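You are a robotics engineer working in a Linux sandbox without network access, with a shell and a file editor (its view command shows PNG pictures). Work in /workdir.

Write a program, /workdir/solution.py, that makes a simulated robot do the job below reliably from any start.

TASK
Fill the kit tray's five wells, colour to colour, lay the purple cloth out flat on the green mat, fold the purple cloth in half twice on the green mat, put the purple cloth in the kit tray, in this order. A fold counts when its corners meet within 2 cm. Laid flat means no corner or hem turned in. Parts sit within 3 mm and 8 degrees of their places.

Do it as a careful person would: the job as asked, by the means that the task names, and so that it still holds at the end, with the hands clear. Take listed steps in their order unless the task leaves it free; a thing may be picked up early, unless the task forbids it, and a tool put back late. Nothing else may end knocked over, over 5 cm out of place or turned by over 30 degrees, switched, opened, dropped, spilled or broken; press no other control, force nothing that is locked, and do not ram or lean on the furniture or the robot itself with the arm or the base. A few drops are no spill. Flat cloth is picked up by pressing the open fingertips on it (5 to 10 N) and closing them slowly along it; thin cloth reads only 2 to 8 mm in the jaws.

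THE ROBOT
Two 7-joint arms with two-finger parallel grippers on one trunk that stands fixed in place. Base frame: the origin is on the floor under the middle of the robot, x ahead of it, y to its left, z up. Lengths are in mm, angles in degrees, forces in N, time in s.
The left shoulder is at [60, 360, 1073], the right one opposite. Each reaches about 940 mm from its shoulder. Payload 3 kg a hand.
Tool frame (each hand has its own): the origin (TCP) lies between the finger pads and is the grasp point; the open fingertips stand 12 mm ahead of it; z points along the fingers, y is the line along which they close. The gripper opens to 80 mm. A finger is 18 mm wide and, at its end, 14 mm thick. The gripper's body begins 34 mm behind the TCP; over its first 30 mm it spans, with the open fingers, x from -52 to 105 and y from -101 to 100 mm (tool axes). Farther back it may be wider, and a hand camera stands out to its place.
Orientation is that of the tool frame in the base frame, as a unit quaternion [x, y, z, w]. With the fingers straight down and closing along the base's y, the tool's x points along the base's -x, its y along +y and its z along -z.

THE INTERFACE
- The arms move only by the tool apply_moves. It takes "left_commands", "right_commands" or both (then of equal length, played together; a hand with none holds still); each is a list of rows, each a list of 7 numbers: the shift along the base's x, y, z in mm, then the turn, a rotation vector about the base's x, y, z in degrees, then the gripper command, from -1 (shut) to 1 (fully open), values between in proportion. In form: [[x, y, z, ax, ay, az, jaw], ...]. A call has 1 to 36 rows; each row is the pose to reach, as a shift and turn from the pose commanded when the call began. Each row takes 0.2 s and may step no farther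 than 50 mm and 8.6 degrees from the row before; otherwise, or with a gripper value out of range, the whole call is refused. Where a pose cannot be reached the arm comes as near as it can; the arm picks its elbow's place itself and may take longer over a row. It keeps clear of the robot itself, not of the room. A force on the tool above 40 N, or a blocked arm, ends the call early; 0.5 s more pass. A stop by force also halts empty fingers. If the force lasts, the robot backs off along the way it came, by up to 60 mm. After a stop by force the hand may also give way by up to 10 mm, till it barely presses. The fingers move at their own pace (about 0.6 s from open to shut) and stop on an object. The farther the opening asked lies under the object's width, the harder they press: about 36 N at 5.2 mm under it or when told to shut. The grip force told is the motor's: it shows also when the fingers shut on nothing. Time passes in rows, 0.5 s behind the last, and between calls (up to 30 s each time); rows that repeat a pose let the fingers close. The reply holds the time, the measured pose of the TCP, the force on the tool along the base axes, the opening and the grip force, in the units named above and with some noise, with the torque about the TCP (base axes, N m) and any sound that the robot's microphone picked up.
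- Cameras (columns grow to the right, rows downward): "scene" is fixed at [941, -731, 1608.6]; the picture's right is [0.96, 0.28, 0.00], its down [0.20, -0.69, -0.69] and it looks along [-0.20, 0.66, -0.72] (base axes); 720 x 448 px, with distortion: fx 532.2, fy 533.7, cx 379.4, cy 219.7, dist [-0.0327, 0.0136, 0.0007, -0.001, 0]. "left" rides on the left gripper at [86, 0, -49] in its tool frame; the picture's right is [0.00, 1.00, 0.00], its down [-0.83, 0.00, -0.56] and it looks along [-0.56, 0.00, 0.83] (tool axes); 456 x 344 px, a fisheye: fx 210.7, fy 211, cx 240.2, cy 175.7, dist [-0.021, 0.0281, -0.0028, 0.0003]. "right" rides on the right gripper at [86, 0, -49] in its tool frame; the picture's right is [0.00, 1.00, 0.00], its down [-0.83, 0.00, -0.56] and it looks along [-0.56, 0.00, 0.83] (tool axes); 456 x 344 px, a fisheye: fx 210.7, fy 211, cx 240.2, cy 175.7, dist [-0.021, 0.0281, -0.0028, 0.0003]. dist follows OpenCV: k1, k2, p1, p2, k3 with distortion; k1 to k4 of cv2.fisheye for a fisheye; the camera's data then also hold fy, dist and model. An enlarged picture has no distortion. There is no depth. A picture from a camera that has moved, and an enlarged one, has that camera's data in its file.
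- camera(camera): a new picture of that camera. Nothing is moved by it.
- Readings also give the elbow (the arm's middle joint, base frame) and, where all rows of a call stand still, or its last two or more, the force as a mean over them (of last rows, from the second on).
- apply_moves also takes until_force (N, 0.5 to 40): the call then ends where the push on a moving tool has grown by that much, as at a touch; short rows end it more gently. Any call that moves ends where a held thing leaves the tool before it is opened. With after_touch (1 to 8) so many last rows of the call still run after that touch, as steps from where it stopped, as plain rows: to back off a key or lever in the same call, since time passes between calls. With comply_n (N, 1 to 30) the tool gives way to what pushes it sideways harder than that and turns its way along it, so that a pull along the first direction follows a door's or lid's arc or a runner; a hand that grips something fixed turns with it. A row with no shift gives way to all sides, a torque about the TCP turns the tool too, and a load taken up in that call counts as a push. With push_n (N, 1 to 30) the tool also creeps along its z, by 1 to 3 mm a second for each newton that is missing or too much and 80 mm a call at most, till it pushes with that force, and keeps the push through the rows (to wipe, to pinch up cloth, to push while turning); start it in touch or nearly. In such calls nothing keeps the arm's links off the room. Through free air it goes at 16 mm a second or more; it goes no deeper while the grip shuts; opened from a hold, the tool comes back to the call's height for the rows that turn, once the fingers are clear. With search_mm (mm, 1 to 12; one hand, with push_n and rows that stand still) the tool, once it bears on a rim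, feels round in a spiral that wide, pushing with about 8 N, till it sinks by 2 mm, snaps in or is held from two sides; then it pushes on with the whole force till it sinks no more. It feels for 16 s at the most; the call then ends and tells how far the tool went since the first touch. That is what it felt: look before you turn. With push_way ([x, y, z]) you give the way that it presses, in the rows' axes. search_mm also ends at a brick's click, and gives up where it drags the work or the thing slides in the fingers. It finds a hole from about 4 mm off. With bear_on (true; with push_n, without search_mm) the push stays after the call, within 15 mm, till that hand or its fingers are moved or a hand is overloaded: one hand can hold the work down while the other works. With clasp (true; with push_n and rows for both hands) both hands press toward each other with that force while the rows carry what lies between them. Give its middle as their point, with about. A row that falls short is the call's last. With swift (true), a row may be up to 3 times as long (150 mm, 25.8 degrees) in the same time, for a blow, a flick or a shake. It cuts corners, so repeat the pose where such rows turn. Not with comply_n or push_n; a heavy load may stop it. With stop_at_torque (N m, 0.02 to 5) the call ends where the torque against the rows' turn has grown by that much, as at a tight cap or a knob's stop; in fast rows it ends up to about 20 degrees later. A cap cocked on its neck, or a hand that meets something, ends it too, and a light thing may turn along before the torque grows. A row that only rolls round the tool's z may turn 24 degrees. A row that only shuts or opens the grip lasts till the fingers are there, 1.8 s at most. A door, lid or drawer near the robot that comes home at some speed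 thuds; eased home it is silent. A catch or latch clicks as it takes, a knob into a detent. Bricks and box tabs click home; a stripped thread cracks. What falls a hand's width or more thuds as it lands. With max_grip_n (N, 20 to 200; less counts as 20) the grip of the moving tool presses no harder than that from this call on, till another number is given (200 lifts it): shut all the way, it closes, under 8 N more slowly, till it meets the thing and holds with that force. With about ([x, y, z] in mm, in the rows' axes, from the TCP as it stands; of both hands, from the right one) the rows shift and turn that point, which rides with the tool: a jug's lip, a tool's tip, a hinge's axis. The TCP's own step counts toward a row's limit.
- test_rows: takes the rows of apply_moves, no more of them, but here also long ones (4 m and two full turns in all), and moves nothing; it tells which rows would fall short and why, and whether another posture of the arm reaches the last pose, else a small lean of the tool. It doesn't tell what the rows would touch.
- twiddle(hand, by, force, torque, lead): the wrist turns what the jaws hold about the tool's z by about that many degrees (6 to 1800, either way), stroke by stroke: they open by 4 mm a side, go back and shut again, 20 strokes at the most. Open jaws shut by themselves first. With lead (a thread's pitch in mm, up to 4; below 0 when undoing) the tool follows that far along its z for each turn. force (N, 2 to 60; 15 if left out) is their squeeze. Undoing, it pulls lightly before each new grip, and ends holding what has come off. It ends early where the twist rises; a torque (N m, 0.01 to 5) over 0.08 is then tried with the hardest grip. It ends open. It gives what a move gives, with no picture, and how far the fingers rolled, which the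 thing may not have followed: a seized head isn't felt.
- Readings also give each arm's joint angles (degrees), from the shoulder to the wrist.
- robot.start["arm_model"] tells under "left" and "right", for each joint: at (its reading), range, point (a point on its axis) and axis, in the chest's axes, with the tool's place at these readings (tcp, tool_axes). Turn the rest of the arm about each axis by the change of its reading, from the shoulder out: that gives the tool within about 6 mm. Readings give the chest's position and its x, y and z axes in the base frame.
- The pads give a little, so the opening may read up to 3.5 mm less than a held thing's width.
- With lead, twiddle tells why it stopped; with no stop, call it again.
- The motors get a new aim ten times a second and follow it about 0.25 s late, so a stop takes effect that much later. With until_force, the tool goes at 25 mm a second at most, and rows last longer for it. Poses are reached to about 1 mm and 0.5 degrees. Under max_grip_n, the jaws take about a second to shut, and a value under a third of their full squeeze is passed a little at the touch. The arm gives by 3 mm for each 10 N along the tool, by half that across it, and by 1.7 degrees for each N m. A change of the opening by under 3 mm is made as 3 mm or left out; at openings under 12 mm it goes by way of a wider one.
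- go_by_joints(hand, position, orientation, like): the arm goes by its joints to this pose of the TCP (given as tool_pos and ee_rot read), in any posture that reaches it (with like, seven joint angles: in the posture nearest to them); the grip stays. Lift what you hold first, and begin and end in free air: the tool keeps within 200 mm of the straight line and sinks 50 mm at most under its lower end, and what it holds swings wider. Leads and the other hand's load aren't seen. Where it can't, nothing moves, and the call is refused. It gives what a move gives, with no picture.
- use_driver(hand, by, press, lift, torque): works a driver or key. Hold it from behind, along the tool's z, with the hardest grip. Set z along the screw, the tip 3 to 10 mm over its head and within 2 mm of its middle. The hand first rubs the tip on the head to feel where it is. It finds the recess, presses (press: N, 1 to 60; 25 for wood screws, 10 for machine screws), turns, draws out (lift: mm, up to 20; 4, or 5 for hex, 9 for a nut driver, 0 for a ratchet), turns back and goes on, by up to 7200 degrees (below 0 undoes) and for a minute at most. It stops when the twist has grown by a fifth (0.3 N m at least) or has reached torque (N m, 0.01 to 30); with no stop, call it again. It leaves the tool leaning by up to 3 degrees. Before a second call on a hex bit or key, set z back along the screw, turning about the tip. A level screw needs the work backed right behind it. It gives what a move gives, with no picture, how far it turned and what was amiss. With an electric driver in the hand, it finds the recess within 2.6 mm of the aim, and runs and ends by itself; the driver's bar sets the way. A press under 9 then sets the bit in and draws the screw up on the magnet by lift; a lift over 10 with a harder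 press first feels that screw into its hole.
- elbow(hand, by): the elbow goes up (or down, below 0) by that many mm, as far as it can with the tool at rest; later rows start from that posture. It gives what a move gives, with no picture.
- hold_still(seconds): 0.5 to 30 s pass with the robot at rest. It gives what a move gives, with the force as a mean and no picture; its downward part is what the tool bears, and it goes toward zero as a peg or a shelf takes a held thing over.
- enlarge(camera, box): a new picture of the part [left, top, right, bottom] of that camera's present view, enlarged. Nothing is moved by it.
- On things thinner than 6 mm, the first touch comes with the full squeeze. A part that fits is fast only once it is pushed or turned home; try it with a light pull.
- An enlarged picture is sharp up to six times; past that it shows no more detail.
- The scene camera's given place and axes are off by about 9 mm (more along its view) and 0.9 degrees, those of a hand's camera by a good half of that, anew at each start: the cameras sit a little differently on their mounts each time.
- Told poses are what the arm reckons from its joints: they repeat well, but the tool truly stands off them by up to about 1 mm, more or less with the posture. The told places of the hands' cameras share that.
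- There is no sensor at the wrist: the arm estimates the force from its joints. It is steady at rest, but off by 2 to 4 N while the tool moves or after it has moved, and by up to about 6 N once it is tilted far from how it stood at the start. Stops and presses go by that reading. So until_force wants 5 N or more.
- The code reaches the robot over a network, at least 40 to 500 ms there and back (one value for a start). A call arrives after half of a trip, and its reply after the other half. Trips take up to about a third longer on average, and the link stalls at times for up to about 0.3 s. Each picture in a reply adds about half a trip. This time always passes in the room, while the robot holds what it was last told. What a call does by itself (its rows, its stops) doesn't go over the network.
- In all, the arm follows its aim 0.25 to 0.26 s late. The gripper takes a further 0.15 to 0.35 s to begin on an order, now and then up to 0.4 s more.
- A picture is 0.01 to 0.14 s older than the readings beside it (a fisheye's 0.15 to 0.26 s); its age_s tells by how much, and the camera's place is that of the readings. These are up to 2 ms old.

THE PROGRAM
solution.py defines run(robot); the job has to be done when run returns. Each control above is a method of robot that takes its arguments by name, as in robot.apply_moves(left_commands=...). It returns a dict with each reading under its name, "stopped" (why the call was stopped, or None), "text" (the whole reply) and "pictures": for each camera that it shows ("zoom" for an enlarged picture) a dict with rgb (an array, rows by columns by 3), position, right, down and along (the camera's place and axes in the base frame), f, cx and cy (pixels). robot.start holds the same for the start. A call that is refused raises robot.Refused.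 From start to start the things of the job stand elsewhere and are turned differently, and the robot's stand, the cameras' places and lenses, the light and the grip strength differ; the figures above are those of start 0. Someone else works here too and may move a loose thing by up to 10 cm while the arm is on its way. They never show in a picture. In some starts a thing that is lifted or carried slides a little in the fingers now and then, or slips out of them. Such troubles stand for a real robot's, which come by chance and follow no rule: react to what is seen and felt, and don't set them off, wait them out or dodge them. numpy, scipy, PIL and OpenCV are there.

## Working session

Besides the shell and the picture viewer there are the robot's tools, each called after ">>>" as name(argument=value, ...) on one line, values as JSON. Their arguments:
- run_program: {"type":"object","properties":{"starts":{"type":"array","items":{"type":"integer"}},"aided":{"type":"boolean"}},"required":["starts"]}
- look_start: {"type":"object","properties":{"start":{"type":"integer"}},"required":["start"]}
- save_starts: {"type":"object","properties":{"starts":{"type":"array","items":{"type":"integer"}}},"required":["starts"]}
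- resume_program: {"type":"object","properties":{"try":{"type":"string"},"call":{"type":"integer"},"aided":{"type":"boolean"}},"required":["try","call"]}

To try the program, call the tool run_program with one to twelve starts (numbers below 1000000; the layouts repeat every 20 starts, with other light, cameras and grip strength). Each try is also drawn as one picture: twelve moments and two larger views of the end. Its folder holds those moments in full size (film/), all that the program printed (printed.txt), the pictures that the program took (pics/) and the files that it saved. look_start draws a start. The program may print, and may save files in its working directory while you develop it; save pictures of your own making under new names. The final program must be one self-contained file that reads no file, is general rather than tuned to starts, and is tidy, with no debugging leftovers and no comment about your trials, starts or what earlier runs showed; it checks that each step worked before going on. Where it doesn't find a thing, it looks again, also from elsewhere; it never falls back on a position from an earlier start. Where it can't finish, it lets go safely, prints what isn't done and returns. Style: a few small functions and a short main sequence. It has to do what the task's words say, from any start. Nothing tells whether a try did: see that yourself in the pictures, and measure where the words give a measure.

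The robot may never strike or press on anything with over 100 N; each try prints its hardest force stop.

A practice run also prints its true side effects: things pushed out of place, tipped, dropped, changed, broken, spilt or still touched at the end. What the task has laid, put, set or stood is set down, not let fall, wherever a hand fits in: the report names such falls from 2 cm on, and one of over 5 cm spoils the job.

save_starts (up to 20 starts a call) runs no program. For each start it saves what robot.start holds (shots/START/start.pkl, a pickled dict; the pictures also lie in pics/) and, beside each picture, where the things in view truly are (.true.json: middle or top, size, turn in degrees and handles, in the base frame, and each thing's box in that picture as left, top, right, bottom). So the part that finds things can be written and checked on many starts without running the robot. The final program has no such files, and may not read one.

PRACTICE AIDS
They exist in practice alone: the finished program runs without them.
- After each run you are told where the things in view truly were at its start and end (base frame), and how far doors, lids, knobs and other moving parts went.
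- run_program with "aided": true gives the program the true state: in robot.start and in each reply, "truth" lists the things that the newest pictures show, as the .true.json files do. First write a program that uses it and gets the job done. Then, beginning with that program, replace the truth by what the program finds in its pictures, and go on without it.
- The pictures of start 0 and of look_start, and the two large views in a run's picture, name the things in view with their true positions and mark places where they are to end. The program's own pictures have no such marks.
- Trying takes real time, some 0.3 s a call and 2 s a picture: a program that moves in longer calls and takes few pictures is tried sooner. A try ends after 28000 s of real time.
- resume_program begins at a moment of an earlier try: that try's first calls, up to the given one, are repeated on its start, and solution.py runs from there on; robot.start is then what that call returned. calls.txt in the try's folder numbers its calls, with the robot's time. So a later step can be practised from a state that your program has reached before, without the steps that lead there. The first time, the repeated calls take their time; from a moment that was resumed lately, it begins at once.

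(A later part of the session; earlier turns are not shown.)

```bash
cd /workdir && wc -l dev/*.py solution.py && cat dev/a_base.py
```

```text
   288 dev/a_base.py
   406 dev/b_parts.py
    63 dev/base.py
    75 dev/bot0.py
   396 dev/c_cloth.py
   169 dev/c_try.py
    35 dev/chain.py
    20 dev/col.py
    15 dev/col2.py
    17 dev/dsheet.py
    58 dev/fit1.py
    10 dev/k2.py
    38 dev/kin.py
    46 dev/lib0.py
     9 dev/m.py
     8 dev/m_parts.py
     9 dev/mont.py
    25 dev/off.py
    19 dev/sheet.py
     8 dev/t1.py
    31 dev/t2.py
    15 dev/tr.py
    88 dev/z_dev.py
  1187 solution.py
  3035 total
"""Pack the cleaning kit: five parts into their wells, then the purple cloth laid flat, folded twice and put in."""
from collections import namedtuple

import cv2
import numpy as np
from scipy.ndimage import gaussian_filter1d, map_coordinates, minimum_filter1d
from scipy.optimize import least_squares
from scipy.spatial.transform import Rotation

HANDS = ("left", "right")
UP = np.array([0.0, 0.0, 1.0])
CAMERA_AHEAD = {"left": 180.0, "right": -180.0}  # the roll that puts a hand's camera on its far side
LOOK_DOWN = 34.0                                 # the tilt at which that camera looks straight down
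PARKED = {"left": [520, 560, 1050, 23, 20, 180], "right": [560, -380, 1050, 0, 20, -180]}
UPRIGHT_ARM = [0, 0, 0, 120, 0, 75, -170]        # joint angles of either arm's usual posture


class Trouble(Exception):
    """A step could not be done."""


# ---------------------------------------------------------------- geometry

def unit(v):
    v = np.asarray(v, float)
    return v / np.linalg.norm(v, axis=-1, keepdims=True)


def dist(a, b):
    return np.linalg.norm(np.asarray(a, float) - b, axis=-1)


def wrap(angle):
    return (angle + 180.0) % 360.0 - 180.0


def bearing(v):
    return float(np.degrees(np.arctan2(v[1], v[0])))


def toward(angle):
    return np.stack([np.cos(np.radians(angle)), np.sin(np.radians(angle))], -1)


def at_height(points, z):
    points = np.asarray(points, float)[..., :2]
    return np.concatenate([points, np.full(points.shape[:-1] + (1,), float(z))], -1)


def raised(pose, rise):
    return np.r_[pose[:2], pose[2] + rise, pose[3:]]


def around(centre, radius):
    """Points on the ball of that radius, to frame a picture."""
    return np.asarray(centre, float) + radius * np.vstack([np.eye(3), -np.eye(3)])


def attitude(heading, tilt, roll):
    """Fingers down, leaning by tilt toward heading, rolled about their own axis."""
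    return Rotation.from_euler("ZYZ", [heading, 180.0 - tilt, roll], degrees=True)


class Frame(namedtuple("Frame", "middle yaw size", defaults=[None])):
    """Level axes on the table, and the rectangle of that size round their origin."""

    def place(self, x, y):
        return self.middle + np.multiply.outer(x, toward(self.yaw)) + np.multiply.outer(y, toward(self.yaw + 90))

    def local(self, points):
        return (np.asarray(points)[..., :2] - self.middle) @ toward(self.yaw + np.array([0, 90])).T

    def corners(self):
        """Near right, far right, far left, near left."""
        return self.place(*(np.array([[-1, -1], [1, -1], [1, 1], [-1, 1]]) * self.size / 2).T)

    def border(self, count=30):
        corners = self.corners()
        return np.linspace(corners, np.roll(corners, -1, 0), count, endpoint=False).reshape(-1, 2)


# ---------------------------------------------------------------- pictures

HUES = {"red": (-14, 13, 0.38), "orange": (11, 29, 0.55), "yellow": (34, 60, 0.56), "green": (90, 175, 0.2),
        "blue": (198, 240, 0.27), "purple": (247, 310, 0.2)}  # hue from, hue to, least saturation
MAT_TINT = np.array([0.68, 1.0, 0.80])


class View:
    """A picture with its camera model; mount corrects the camera's told place, gain its colour cast."""

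    def __init__(self, pic, mount, gain):
        self.pic, self.gain = pic, gain
        axes = np.array([pic["right"], pic["down"], pic["along"]], float).T
        self.origin = np.array(pic["position"], float) + axes @ mount[:3]
        self.axes = axes @ Rotation.from_rotvec(mount[3:], degrees=True).as_matrix()
        self.K = np.array([[pic["f"], 0, pic["cx"]], [0, pic.get("fy", pic["f"]), pic["cy"]], [0, 0, 1.0]])
        self.fisheye = pic.get("model") == "fisheye"
        self.lens = np.array(pic.get("dist", np.zeros(5)), float)
        self.size = np.array(np.shape(pic["rgb"])[1::-1])

    def on_plane(self, pixels, z):
        undistort = cv2.fisheye.undistortPoints if self.fisheye else cv2.undistortPoints
        flat = undistort(np.asarray(pixels, float).reshape(-1, 1, 2), self.K, self.lens).reshape(-1, 2)
        rays = np.c_[flat, np.ones(len(flat))] @ self.axes.T
        return self.origin + rays * (z - self.origin[2]) / np.minimum(rays[:, 2:], -1e-3)

    def pixels(self, points):
        local = (np.asarray(points, float) - self.origin) @ self.axes
        flat = local[..., :2] / np.maximum(local[..., 2:], 1e-3)
        r = np.maximum(np.linalg.norm(flat, axis=-1, keepdims=True), 1e-9)
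        if self.fisheye:
            a = np.arctan(r)
            flat = flat * a * (1 + sum(k * a ** (2 * i + 2) for i, k in enumerate(self.lens))) / r
        else:
            flat = flat * (1 + self.lens[0] * r ** 2 + self.lens[1] * r ** 4)
        return flat * np.diag(self.K)[:2] + self.K[:2, 2]

    def sample(self, image, points):
        """The values of image where those points show."""
        px = self.pixels(points)
        return map_coordinates(image.astype(np.float32), [px[..., 1], px[..., 0]], order=1)

    def colours(self, blur=0.8):
        rgb = np.asarray(self.pic["rgb"], np.float32) * np.float32(self.gain / 255)
        return cv2.GaussianBlur(rgb, (0, 0), blur) + 1e-3

    def mask(self, colour):
        """Where that colour shows; "mat" and "pot" are the bluer and the purer green."""
        rgb = self.colours(1.3 if colour in ("mat", "pot") else 0.8)
        hue, saturation, value = cv2.split(cv2.cvtColor(rgb, cv2.COLOR_RGB2HSV))
        low, high, least = HUES.get(colour, HUES["green"])
        mask = ((hue - low) % 360 < high - low) & (saturation > least) & (saturation * value > 0.035)
        if colour in ("mat", "pot"):
            mask &= (rgb[..., 2] < 0.93 * MAT_TINT[2] * rgb[..., 1]) == (colour == "pot")
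        return mask.astype(np.uint8)


def blobs(mask, least=20):
    """The connected patches of a mask, largest first."""
    count, labels, stats, _ = cv2.connectedComponentsWithStats(mask)
    order = sorted(range(1, count), key=lambda k: -stats[k, cv2.CC_STAT_AREA])
    return [(labels == k).astype(np.uint8) for k in order if stats[k, cv2.CC_STAT_AREA] >= least]


def rim_of(mask):
    contours = cv2.findContours(mask, cv2.RETR_EXTERNAL, cv2.CHAIN_APPROX_NONE)[0]
    return max(contours, key=len)[:, 0].astype(float)


# ---------------------------------------------------------------- the robot

class Rig:
    """The two arms and their cameras. A pose is [x, y, z, heading, tilt, roll, opening]."""

    def __init__(self, robot):
        self.robot, self.reading = robot, robot.start
        self.angles = {h: self.read_angles(h, np.zeros(3)) for h in HANDS}
        self.opening = {h: float(self.reading[h + "_width"]) for h in HANDS}
        self.mount = {h: np.zeros(6) for h in HANDS}
        self.gain = {h: np.ones(3) for h in HANDS}
        chest = np.array(self.reading["chest position"], float)
        self.shoulder = {h: chest + robot.start["arm_model"][h]["point"][0] for h in HANDS}
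        self.lens = {h: self.in_tool_frame(h, robot.start["pictures"][h]) for h in HANDS}
        self.table = 740.0  # a first guess, measured along with the cameras' mounts

    def read_angles(self, hand, near):
        back = self.turn(hand).inv()
        return least_squares(lambda a: np.r_[(attitude(*a) * back).as_rotvec(degrees=True), (a - near) / 30], near).x

    def in_tool_frame(self, hand, pic):
        back = self.turn(hand).inv()
        axes = {k: back.apply(np.array(pic[k], float)) for k in ("right", "down", "along")}
        return dict(pic, position=back.apply(pic["position"] - self.at(hand)), **axes)

    def at(self, hand):
        return np.array(self.reading[hand + "_tool_pos"], float)

    def turn(self, hand):
        return Rotation.from_quat(self.reading[hand + "_ee_rot"])

    def pose(self, hand):
        return np.r_[self.at(hand), self.angles[hand], self.opening[hand]]

    def width(self, hand):
        return self.reading[hand + "_width"]

    def radial(self, hand, point):
        return bearing(np.asarray(point)[:2] - self.shoulder[hand][:2])

    def spare_reach(self, hand, pose):
        """How much farther the wrist could stretch from the shoulder at this pose."""
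        along = attitude(*pose[3:6]).apply(UP)
        out = np.asarray(pose[:3], float) - 207 * along - self.shoulder[hand]
        return 716 - np.linalg.norm(out - 88 * unit(out - (out @ along) * along))

    def rows(self, hand, path):
        back = self.turn(hand).inv()
        return [np.r_[p[:3] - self.at(hand), (attitude(*p[3:6]) * back).as_rotvec(degrees=True),
                      np.clip(p[6] / 40 - 1, -1, 1)].tolist() for p in np.asarray(path, float)]

    def paths(self, ways, step=45.0, rest=0):
        """Rows that take each hand through its waypoints, easing in and out. What a waypoint leaves out stays."""
        knots = {}
        for hand, way in ways.items():
            points = [self.pose(hand)]
            for point in way:
                points.append(np.r_[point, points[-1][len(point):]])
            knots[hand] = np.array(points)
        legs = [np.diff(points, axis=0) for points in knots.values()]
        cost = np.max([np.maximum(dist(d[:, :3], 0) / step, np.abs(d[:, 3:6]).sum(1) / 7.5) for d in legs], axis=0)
        clock = np.r_[0, np.cumsum(np.maximum(cost, 1e-3))]
        count = int(np.ceil(clock[-1]))
        pace = np.r_[1, 2, np.full(count - 2, 3), 2, 1] if count > 2 else np.ones(count)
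        times = np.r_[np.cumsum(pace) / pace.sum(), np.ones(rest)] * clock[-1]
        return {h: np.array([np.interp(times, clock, column) for column in points.T]).T for h, points in knots.items()}

    def can_reach(self, hand, *way):
        path = self.paths({hand: way})[hand]
        rows = self.rows(hand, path[::-(len(path) // 36 + 1)][::-1])
        return "every row is in reach" in self.robot.test_rows(**{hand + "_commands": rows})["text"]

    def play(self, paths, **options):
        """Runs the hands through their rows of poses; tells why they did not get there, if so."""
        for first in range(0, len(next(iter(paths.values()))), 36):
            piece = {h: np.array(path[first:first + 36], float) for h, path in paths.items()}
            commands = {h + "_commands": self.rows(h, path) for h, path in piece.items()}
            self.reading = self.robot.apply_moves(**commands, **options)
            why = self.reading["stopped"] or next((key for key in self.reading if "out of reach" in key), None)
            for hand, path in piece.items():
                near = min(path[::-1, 3:6], key=lambda a: (attitude(*a) * self.turn(hand).inv()).magnitude())
                self.angles[hand] = self.read_angles(hand, near) if why else path[-1, 3:6]
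                self.opening[hand] = path[-1, 6]
            if why:
                return why
        return None

    def move(self, ways, step=45.0, rest=0, **options):
        return self.play(self.paths(ways, step, rest), **options)

    def go(self, hand, *way, **options):
        return self.move({hand: way}, **options)

    def swing(self, hand, pose, posture):
        """Takes a hand through free air to a pose, with its joints as near to that posture as they can be."""
        self.reading = self.robot.go_by_joints(hand=hand, position=[float(v) for v in pose[:3]], like=posture,
                                               orientation=attitude(*pose[3:6]).as_quat().tolist())
        self.angles[hand] = self.read_angles(hand, np.array(pose[3:6], float))

    def park(self, hand):
        if self.at(hand)[2] < self.table + 160:
            self.go(hand, at_height(self.at(hand), self.table + 170))
        if dist(self.pose(hand)[:6], PARKED[hand]) > 10:
            self.swing(hand, PARKED[hand], UPRIGHT_ARM)

    def jaws(self, hands, opening, rows=4, **options):
        return self.play({h: [np.r_[self.pose(h)[:6], opening]] * rows for h in hands}, **options)

    def view(self, hand, pic):
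        return View(pic, self.mount[hand], self.gain[hand])

    def look(self, hand):
        return self.view(hand, self.robot.camera(camera=hand)["pictures"][hand])

    def zoom(self, hand, points):
        """An enlarged picture from the hand's camera that takes in those points."""
        lens, turn = self.lens[hand], self.turn(hand)
        axes = {k: turn.apply(lens[k]) for k in ("right", "down", "along")}
        whole = self.view(hand, dict(lens, position=self.at(hand) + turn.apply(lens["position"]), **axes))
        px = whole.pixels(np.reshape(points, (-1, 3)))
        low = np.clip(px.min(0) - 3, 0, whole.size - 30)
        high = np.clip(px.max(0) + 3, low + 30, whole.size)
        reply = self.robot.enlarge(camera=hand, box=[int(v) for v in (*low, *high)])
        return self.view(hand, reply["pictures"]["zoom"])

    def eye_pose(self, hand, eye, heading, tilt=LOOK_DOWN):
        """The pose that brings the hand's camera to that place."""
        angles = [heading, tilt, CAMERA_AHEAD[hand]]
        return np.r_[eye - attitude(*angles).apply(self.lens[hand]["position"]), angles]

    def balance(self, hand):
        """Takes the colour cast out of a camera's pictures by the mat's green."""
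        self.gain[hand] = np.ones(3)
        view = self.look(hand)
        green = view.colours()[view.mask("green") > 0]
        if len(green) > 2000:
            self.gain[hand] = MAT_TINT / np.median(green / green[:, 1:2], axis=0)
```

```bash
cd /workdir && cat dev/b_parts.py
```

```text
# ---------------------------------------------------------------- the tray

# A part is a solid of revolution. Its coloured pieces and its dark top are convex lists of (height, radius).
# It is gripped at the height grip with the hand leaning by tilt, and goes in after the parts named in after.
Part = namedtuple("Part", "colour side ring grip tilt after pieces top")
PARTS = [
    Part("green", -14, 20.35, 40, 36, (), [[(0, 17.7), (31, 18.1), (44.5, 18.1), (46, 16.5)]], []),
    Part("orange", 75, 23.25, 46, 40, (), [[(0, 20), (25, 21), (48, 16), (59, 6)]], [(59, 5.6), (88, 2)]),
    Part("blue", 29, 17.3, 65, 36, ("green", "orange"),
         [[(0, 14.7), (28, 15.1), (68, 15.1), (74, 9.3)], [(74, 9.3), (100, 9.3)]], []),
    Part("red", -85, 10.35, 46, 30, (), [[(0, 7.9), (50, 8)]], [(50.5, 7.3), (64, 7.3), (66, 5)]),
    Part("yellow", -53, 13.35, 70, 32, ("green", "red"), [[(0, 10.9), (50, 10.9), (55, 9)]],
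         [(55, 8.5), (76, 12), (83, 9)]),
]
FLOOR, RING, WALL = 4.0, 21.0, 26.0  # heights in the tray over the table


class Tray(Frame):
    """Its x runs from the cloth's compartment to the row of wells."""

    def well(self, part):
        return self.place(95.75, part.side)

    def walls(self):
        return self._replace(size=(256, 208)).border()


def search_tray(view, z, low, high, grain=1.5):
    """Slides and turns the pattern of five coloured rings over that part of the table."""
    grid = np.stack(np.meshgrid(np.arange(low[0], high[0], grain), np.arange(low[1], high[1], grain)), -1)
    r = np.hypot(*np.mgrid[-20:21, -20:21]) * grain
    fits = []
    for part in PARTS:
        ring, beside = abs(r - part.ring) < 1.6, abs(abs(r - part.ring) - 5.5) < 1.0
        found = view.sample(view.mask(part.colour), at_height(grid, z))
        fit = cv2.filter2D(found, -1, np.float32(ring / ring.sum() - beside / beside.sum()))
        fits.append(cv2.dilate(np.maximum(fit, 0), np.ones((2, 2))))
    best = (0.0, None)
    for yaw in np.arange(-180.0, 180.0, 2.0):
        shifts = [np.c_[np.eye(2), -part.side * toward(yaw + 90) / grain] for part in PARTS]
        score = sum(cv2.warpAffine(fit, shift, fit.shape[::-1]) for fit, shift in zip(fits, shifts))
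        if score.max() > max(best[0], 1.0):
            row = grid[np.unravel_index(score.argmax(), score.shape)]
            best = (score.max(), Tray(row - 95.75 * toward(yaw), yaw))
    return best[1]


def ring_centre(view, part, guess, z):
    """The middle of a well's ring near guess, or None where no whole ring shows."""
    rgb, centre = view.colours(), np.array(guess, float)
    chroma = (rgb.max(2) - rgb.min(2)) * cv2.dilate(view.mask(part.colour), np.ones((5, 5)))
    spokes = toward(np.arange(0, 360, 7.5))
    for span in (7.0, 4.0, 3.0):
        radii = part.ring + np.linspace(-span, span, 41)
        weight = view.sample(chroma, at_height(centre + spokes[:, None] * radii[:, None], z))
        weight = np.maximum(weight - 0.5 * weight.max(1, keepdims=True), 0)
        seen = weight.max(1) > 0.015
        if seen.sum() < 30:
            return None
        ridge = centre + spokes[seen] * (weight[seen] @ radii / weight[seen].sum(1))[:, None]
        fit = least_squares(lambda p: dist(ridge, p[:2]) - p[2], [*centre, part.ring], loss="cauchy", f_scale=0.3)
        centre = fit.x[:2]
    return centre if np.sum(abs(fit.fun) < 0.4) > 28 and abs(fit.x[2] / part.ring - 1) < 0.15 else None


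def frame_wells(rig, hand, tray):
    return rig.zoom(hand, at_height(tray.place(np.array([60, 60, 130, 130]), np.array([-110, 110] * 2)),
                                    rig.table + RING))


def find_tray(rig):
    """Looks for the tray from one place after another."""
    for eye in ([720, -160], [680, 40], [740, -380], [560, -160]):
        rig.go("right", rig.eye_pose("right", np.r_[eye, rig.table + 340], rig.radial("right", eye)), rest=1)
        rig.balance("right")
        low, high = np.add(eye, [-200, -260]), np.add(eye, [300, 260])
        view = rig.zoom("right", at_height([low, high], rig.table))
        tray = search_tray(view, rig.table + RING, low, high)
        if tray:
            return tray
    raise Trouble("the kit tray was not found")


def calibrate(rig, hand, tray, poses):
    """Fits the camera's mount, the table's height and the tray's place to views of the rings from those poses."""
    shots = []
    for pose in poses:
        rig.go(hand, pose, rest=1)
        if hand == "left" and not shots:
            rig.balance(hand)
        view, z = frame_wells(rig, hand, tray), rig.table + RING
        near = search_tray(view, z, tray.place(95.75, 0) - 130, tray.place(95.75, 0) + 130)
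        rings = [(part, ring_centre(view, part, near.well(part), z)) for part in PARTS] if near else []
        rings = [(part, centre) for part, centre in rings if centre is not None]
        if len(rings) >= 4:
            shots.append((view.pic, [part for part, _ in rings], view.pixels(at_height([c for _, c in rings], z))))

    def misses(p):
        model = Tray(p[7:9], p[9])
        gaps = [View(pic, p[:6], 1).on_plane(px, p[6] + RING)[:, :2] - [model.well(part) for part in parts]
                for pic, parts, px in shots]
        return np.r_[np.concatenate(gaps).ravel() / 0.3, p[:3] / 4, p[3:6] / 0.5]

    if len(shots) < 3:
        return None
    fit = least_squares(misses, np.r_[np.zeros(6), rig.table, tray.middle, tray.yaw])
    log("calib", hand, fit.x, np.abs(fit.fun[:-6]).max() * .3, len(shots))  #D
    if np.abs(fit.fun[:-6]).max() > 5:
        return None
    rig.mount[hand], rig.table = fit.x[:6], fit.x[6]
    return Tray(fit.x[7:9], fit.x[9])


def measure_tray(rig):
    """Finds the tray and calibrates both hands' cameras on it."""
    for _ in range(3):
        tray = find_tray(rig)
        for hand, other, side in (("left", "right", -1), ("right", "left", 1)):
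            rig.park(other)
            row = at_height(tray.place(95.75, 0), rig.table)
            out = rig.radial(hand, row)
            poses = [rig.eye_pose(hand, row + np.r_[-back * toward(out + side * turn), height], out + side * turn, tilt)
                     for back, height, turn, tilt in ((70, 310, 0, 55), (45, 250, 40, 28), (25, 230, 0, 22),
                                                      (55, 230, -35, 44))]
            tray = calibrate(rig, hand, tray, poses)
            if not tray:
                rig.park(hand)
                break
        else:
            return tray
    raise Trouble("the tray's wells could not be measured")


# ---------------------------------------------------------------- seeing the parts

Stance = namedtuple("Stance", "foot axis")
STANDING, LYING, HELD = (20, 20, 0.2, 0.1, 0.1, 0.1), (20, 20, 0.2, 0.1, 0.1, 30), (3, 3, 0.1, 3, 3, 0.1)


def skin(profile, stance, count=32):
    """Points on the circles of a profile."""
    side = unit(np.cross(stance.axis, [0.31, 0.57, 0.76]))
    spokes = toward(np.arange(count) * 360 / count) @ [side, np.cross(stance.axis, side)]
    return np.vstack([stance.foot + height * stance.axis + radius * spokes for height, radius in profile])


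def whole_profile(part):
    return np.array(sum(part.pieces, []) + part.top, float)


def outside(view, profile, stance, px):
    """By how many pixels px lie outside the outline of a convex piece."""
    points = view.pixels(skin(profile, stance))
    hull = points[cv2.convexHull(np.float32(points), returnPoints=False)[:, 0]]
    normals = unit((np.roll(hull, -1, 0) - hull) @ [[0, -1], [1, 0]] + 1e-9)
    return (px @ normals.T - (hull * normals).sum(1)).max(1)


def outside_colour(view, part, stance, px):
    gap = np.min([outside(view, piece, stance, px) for piece in part.pieces], axis=0)
    hides = part.top and (view.origin - stance.foot) @ stance.axis > part.top[0][0]
    return np.maximum(gap, -outside(view, part.top, stance, px)) if hides else gap


def part_mask(view, part):
    return cv2.morphologyEx(view.mask("pot" if part.colour == "green" else part.colour), cv2.MORPH_OPEN,
                            np.ones((3, 3)))


def fit_part(view, part, blob, guess, slack):
    """Fits a part's outline to a patch of its colour. slack: how far it may shift (mm) and turn (degrees)."""
    inner = 1.0 if slack is HELD else 0.5  # the table's glare eats into the patch: an inner rim counts for less
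    px, slack = rim_of(blob), np.array(slack, float)
    px = px[np.all((px > 1) & (px < view.size - 2), axis=1)]
    px = px[::max(1, len(px) // 200)]
    pivot = guess.foot + part.grip * guess.axis
    grain = (pivot - view.origin) @ view.axes[:, 2] / view.K[0, 0]

    def stance(p):
        axis = Rotation.from_rotvec(p[3:] * slack[3:], degrees=True).apply(guess.axis)
        return Stance(pivot + p[:3] * slack[:3] - part.grip * axis, axis)

    def misses(p, scale):
        gap = (outside_colour(view, part, stance(p), px) + 0.5) * grain / scale
        return np.r_[np.where(gap > 0, 1, -inner) * np.sqrt(np.log1p(gap ** 2)), p]

    p = np.zeros(6)
    for scale in (4.0, 1.5, max(0.4, grain)):
        p = least_squares(misses, p, args=(scale,), max_nfev=15).x
    return stance(p)


def agreement(view, part, patches, stance):
    """How well one of the patches fills the outline of a part with that stance, from 0 to 1."""
    box = view.pixels(skin(whole_profile(part), stance))
    low, high = np.clip([box.min(0), box.max(0) + 1], 0, view.size).astype(int)
    px = np.mgrid[low[0]:high[0], low[1]:high[1]].reshape(2, -1).T
    px = px[outside_colour(view, part, stance, px) < 0.5]
    shared = [int(patch[px[:, 1], px[:, 0]].sum()) for patch in patches]
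    return max([both / (len(px) + int(patch.sum()) - both) for both, patch in zip(shared, patches)], default=0)


def likely_stances(view, part, patches, table):
    """How the part could stand or lie on the table to give one of these patches."""
    length, radius = np.max(sum(part.pieces, []), axis=0)
    for patch in patches:
        px = np.argwhere(patch)[:, ::-1]
        spots = view.on_plane(px, table + radius)
        if radius < 2 * dist(spots, spots.mean(0)).max() < 4 * length:
            foot = at_height(view.on_plane(px.mean(0), table + 0.6 * length)[0], table)
            yield fit_part(view, part, patch, Stance(foot, UP), STANDING)
            axis = np.linalg.svd(spots - spots.mean(0), full_matrices=False)[2][0]
            for way in (axis, -axis):
                yield fit_part(view, part, patch, Stance(spots.mean(0) - way * length / 2, way), LYING)


def survey(rig, parts):
    """Where the loose parts are: a stance counts once it fits the pictures from two places."""
    seen, guesses, found = {p.colour: [] for p in parts}, {p.colour: [] for p in parts}, {}
    for eye, target in (([790, -110], [610, -160]), ([730, -330], [610, -170]), ([700, 60], [620, -120]),
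                        ([600, -200], [770, -160]), ([620, 0], [770, -100]), ([560, -420], [720, -400]),
                        ([700, -560], [720, -380]), ([600, 60], [720, 120])):
        eye, target = np.r_[eye, rig.table + 270], np.r_[target, rig.table]
        heading = rig.radial("right", eye)
        lean = np.degrees(np.arctan2((target - eye)[:2] @ toward(heading), 270))
        rig.go("right", rig.eye_pose("right", eye, heading, np.clip(LOOK_DOWN + lean + 12, 8, 55)), rest=1)
        view = rig.zoom("right", [around(target + [0, y, 0], 100) for y in (-130, 0, 130)])
        for part in (part for part in parts if part.colour not in found):
            patches = blobs(part_mask(view, part))[:5]
            seen[part.colour].append((view, patches))
            guesses[part.colour] += likely_stances(view, part, patches, rig.table)
            scores = [sorted([0] + [agreement(v, part, ps, guess) for v, ps in seen[part.colour]])[-2:]
                      for guess in guesses[part.colour]]
            best = max(zip(scores, guesses[part.colour]), key=lambda pair: np.prod(pair[0]), default=None)
            if best and best[0][0] > 0.45 and best[0][1] > 0.6:
                found[part.colour] = best[1]
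        if len(found) == len(parts):
            break
    return found


def refit(rig, part, guess, slack):
    """A close look at a part that is thought to have that stance."""
    view = rig.zoom("right", [around(guess.foot + h * guess.axis, r + 12) for h, r in whole_profile(part)])
    wanted = np.zeros(view.size[::-1], np.uint8)
    cv2.fillConvexPoly(wanted, cv2.convexHull(np.int32(view.pixels(skin(whole_profile(part), guess)))), 1)
    blob = max(blobs(part_mask(view, part)), key=lambda b: np.sum(b & wanted), default=None)
    if blob is None or not np.any(blob & wanted):
        return guess, 0.0
    stance = fit_part(view, part, blob, guess, slack)
    log("refit", part.colour, stance.foot - guess.foot, stance.axis, agreement(view, part, [blob], stance)); sketch(view, part, stance, blob)  #D
    return stance, agreement(view, part, [blob], stance)


# ---------------------------------------------------------------- moving the parts

def home(rig, tray, part):
    return Stance(at_height(tray.well(part), rig.table + FLOOR), UP)


def solid_points(part, stance):
    heights, radii = whole_profile(part).T
    steps = np.linspace(0, heights[-1], 12)
    return skin(list(zip(steps, np.interp(steps, heights, radii))) + [(heights[-1], 0)], stance, 12)


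def obstacles(rig, tray, stances, without):
    solids = [solid_points(part, stances[part.colour]) for part in PARTS
              if part.colour in stances and part is not without]
    return np.vstack(solids + [at_height(tray.walls(), rig.table + WALL)])


def clearance(pose, points):
    """The least gap between the hand at that pose and those points."""
    local = attitude(*pose[3:6]).inv().apply(points - pose[:3])
    local[:, 1] = abs(local[:, 1])
    gap = pose[6] / 2
    boxes = np.array([[[-9, gap, -10], [9, gap + 14, 12]], [[-11, gap, -34], [11, gap + 28, -10]],
                      [[-52, -1, -160], [105, 101, -34]]])
    over = np.maximum(boxes[:, :1] - local, local - boxes[:, 1:])
    return np.min(dist(np.maximum(over, 0), 0) + np.minimum(over.max(-1), 0))


def grips(rig, point, tilt, opening, points):
    """Poses at that point with their clearance from the points, the best first."""
    out = rig.radial("right", point)
    poses = [np.r_[point, out + turn, tilt, CAMERA_AHEAD["right"], opening] for turn in range(-130, 51, 5)]
    poses = [pose for pose in poses if rig.spare_reach("right", pose) > 6]
    gaps = [min(clearance(raised(pose, rise), points) for rise in (0, 15, 30, 50)) for pose in poses]
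    return sorted(zip(poses, gaps), key=lambda found: 0.03 * abs(found[0][3] - out) - min(found[1], 12))


def grip_width(part):
    heights, radii = whole_profile(part).T
    return 2 * np.interp(np.linspace(part.grip - 12, part.grip + 6, 7), heights, radii).max()


def plan_move(rig, tray, stances, part):
    """The poses to take a standing part and to put it in its well, and the clearance where it is taken."""
    points, width = obstacles(rig, tray, stances, part), grip_width(part)
    puts = grips(rig, home(rig, tray, part).foot + part.grip * UP, part.tilt, width + 9, points)
    for take, gap in grips(rig, stances[part.colour].foot + part.grip * UP, part.tilt, width + 16, points)[:12]:
        for put, _ in puts[:5:2]:
            if rig.can_reach("right", raised(take, 100), take, raised(take, 100), raised(put, 60), put):
                return gap, part, take, put
    return -np.inf, part, None, None


def carry_rise(part, take, put, points):
    """The least lift at which the hand and the part pass over everything on the way."""
    for rise in range(40, 130, 10):
        poses = np.linspace(raised(take, rise), np.r_[put[:2], take[2] + rise, put[3:]], 25)[:-5]
        under = [points[dist(points[:, :2], pose[:2]) < part.ring + 10, 2].max(initial=0) for pose in poses]
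        if max(under) < take[2] - part.grip + rise - 14 and min(clearance(pose, points) for pose in poses) > 10:
            break
    return rise


def pick(rig, part, stance, pose):
    """Grips a standing part; tells whether it is in the fingers."""
    if rig.go("right", np.r_[pose[:2] + 35 * toward(pose[3]), rig.table + 150, pose[3:6], 80], rest=1):
        return False
    seen, quality = refit(rig, part, stance, STANDING)
    if quality < 0.4 or dist(seen.foot, stance.foot) > 6:
        return False
    point = at_height(seen.foot, rig.table + part.grip)
    if not (rig.go("right", np.r_[at_height(point, rig.table + 135), pose[3:]], point + 25 * UP, step=35)
            or rig.go("right", point, step=12)):
        rig.jaws(["right"], 0, rows=7, max_grip_n=25)
        if abs(rig.width("right") - grip_width(part)) < 7:
            return True
    rig.jaws(["right"], pose[6])
    rig.go("right", at_height(rig.at("right"), rig.table + 160), step=30)
    return False


def let_go(rig):
    rig.jaws(["right"], rig.width("right") + 9)
    back = rig.at("right") + np.r_[-30 * toward(rig.angles["right"][0]), 50]
    rig.go("right", back, at_height(back, rig.table + 170), step=25)


def insert(rig, tray, part):
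    """Sets the held part into its well, by the seen places of its foot and of the ring; tells whether it sat down."""
    z, well, drop = rig.table + RING, tray.well(part), part.grip
    for _ in range(6):
        rig.go("right", at_height(well - 65 * toward(tray.yaw), z + 25 + drop), rest=1)
        if rig.width("right") < 5:
            return False
        held, quality = refit(rig, part, Stance(rig.at("right") - drop * UP, UP), HELD)
        heading, tilt, _ = rig.angles["right"]
        lean = np.degrees(np.arcsin(held.axis[:2] @ toward(heading)))
        if abs(lean) > 4:
            rig.go("right", np.r_[rig.at("right"), heading, tilt + lean])
            continue
        foot = held.foot - rig.at("right")
        ring = ring_centre(rig.zoom("right", around(at_height(well, z), 40)), part, well, z)
        log("ring", ring, well, "foot", foot, held.axis)  #D
        if quality < 0.5 or ring is None:
            return False
        rig.go("right", at_height(ring, z + 25) - foot, at_height(ring, z + 18) - foot, step=25, rest=1)
        rig.go("right", at_height(ring, rig.table + FLOOR - 6) - foot, step=5, until_force=7)
        depth = z - (rig.at("right") + foot)[2]
        log("depth", depth)  #D
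        if depth > 6:
            let_go(rig)
            return True
        drop += max(0.0, -1 - depth)  # it stands on the rim, which shows how far it hangs from the fingers
        rig.go("right", rig.at("right") + 25 * UP, step=15)
    return False


def put_back(rig, take):
    if rig.width("right") > 5:
        rig.go("right", at_height(rig.at("right"), take[2] + 120), np.r_[raised(take, 120)[:6], 0], raised(take, 25)[:3])
        rig.go("right", raised(take, -5)[:3], step=5, until_force=6)
    let_go(rig)


def fill_wells(rig):
    tray = measure_tray(rig)
    seated = {}
    for _ in range(8):
        todo = [part for part in PARTS if part.colour not in seated]
        if not todo:
            return tray
        stances = {**survey(rig, todo), **seated}
        plans = [(-np.inf, None, None, None)]
        for part in todo:
            if part.colour in stances and stances[part.colour].axis[2] < 0.9:
                raise Trouble(f"{part.colour} lies")
            if part.colour in stances and all(c in seated for c in part.after) and plans[-1][0] < 4:
                plans.append(plan_move(rig, tray, stances, part))
        gap, part, take, put = max(plans, key=lambda plan: plan[0])
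        log("plan", part and part.colour, take, gap, put)  #D
        if part and pick(rig, part, stances[part.colour], take):
            take = rig.pose("right")
            rise = carry_rise(part, take, put, obstacles(rig, tray, stances, part))
            log("rise", rise)  #D
            rig.go("right", raised(take, rise), np.r_[put[:2] - 65 * toward(tray.yaw), take[2] + rise, put[3:6]], step=30)
            if insert(rig, tray, part):
                seated[part.colour] = home(rig, tray, part)
            else:
                put_back(rig, take)
    raise Trouble("the wells are not all filled")
```

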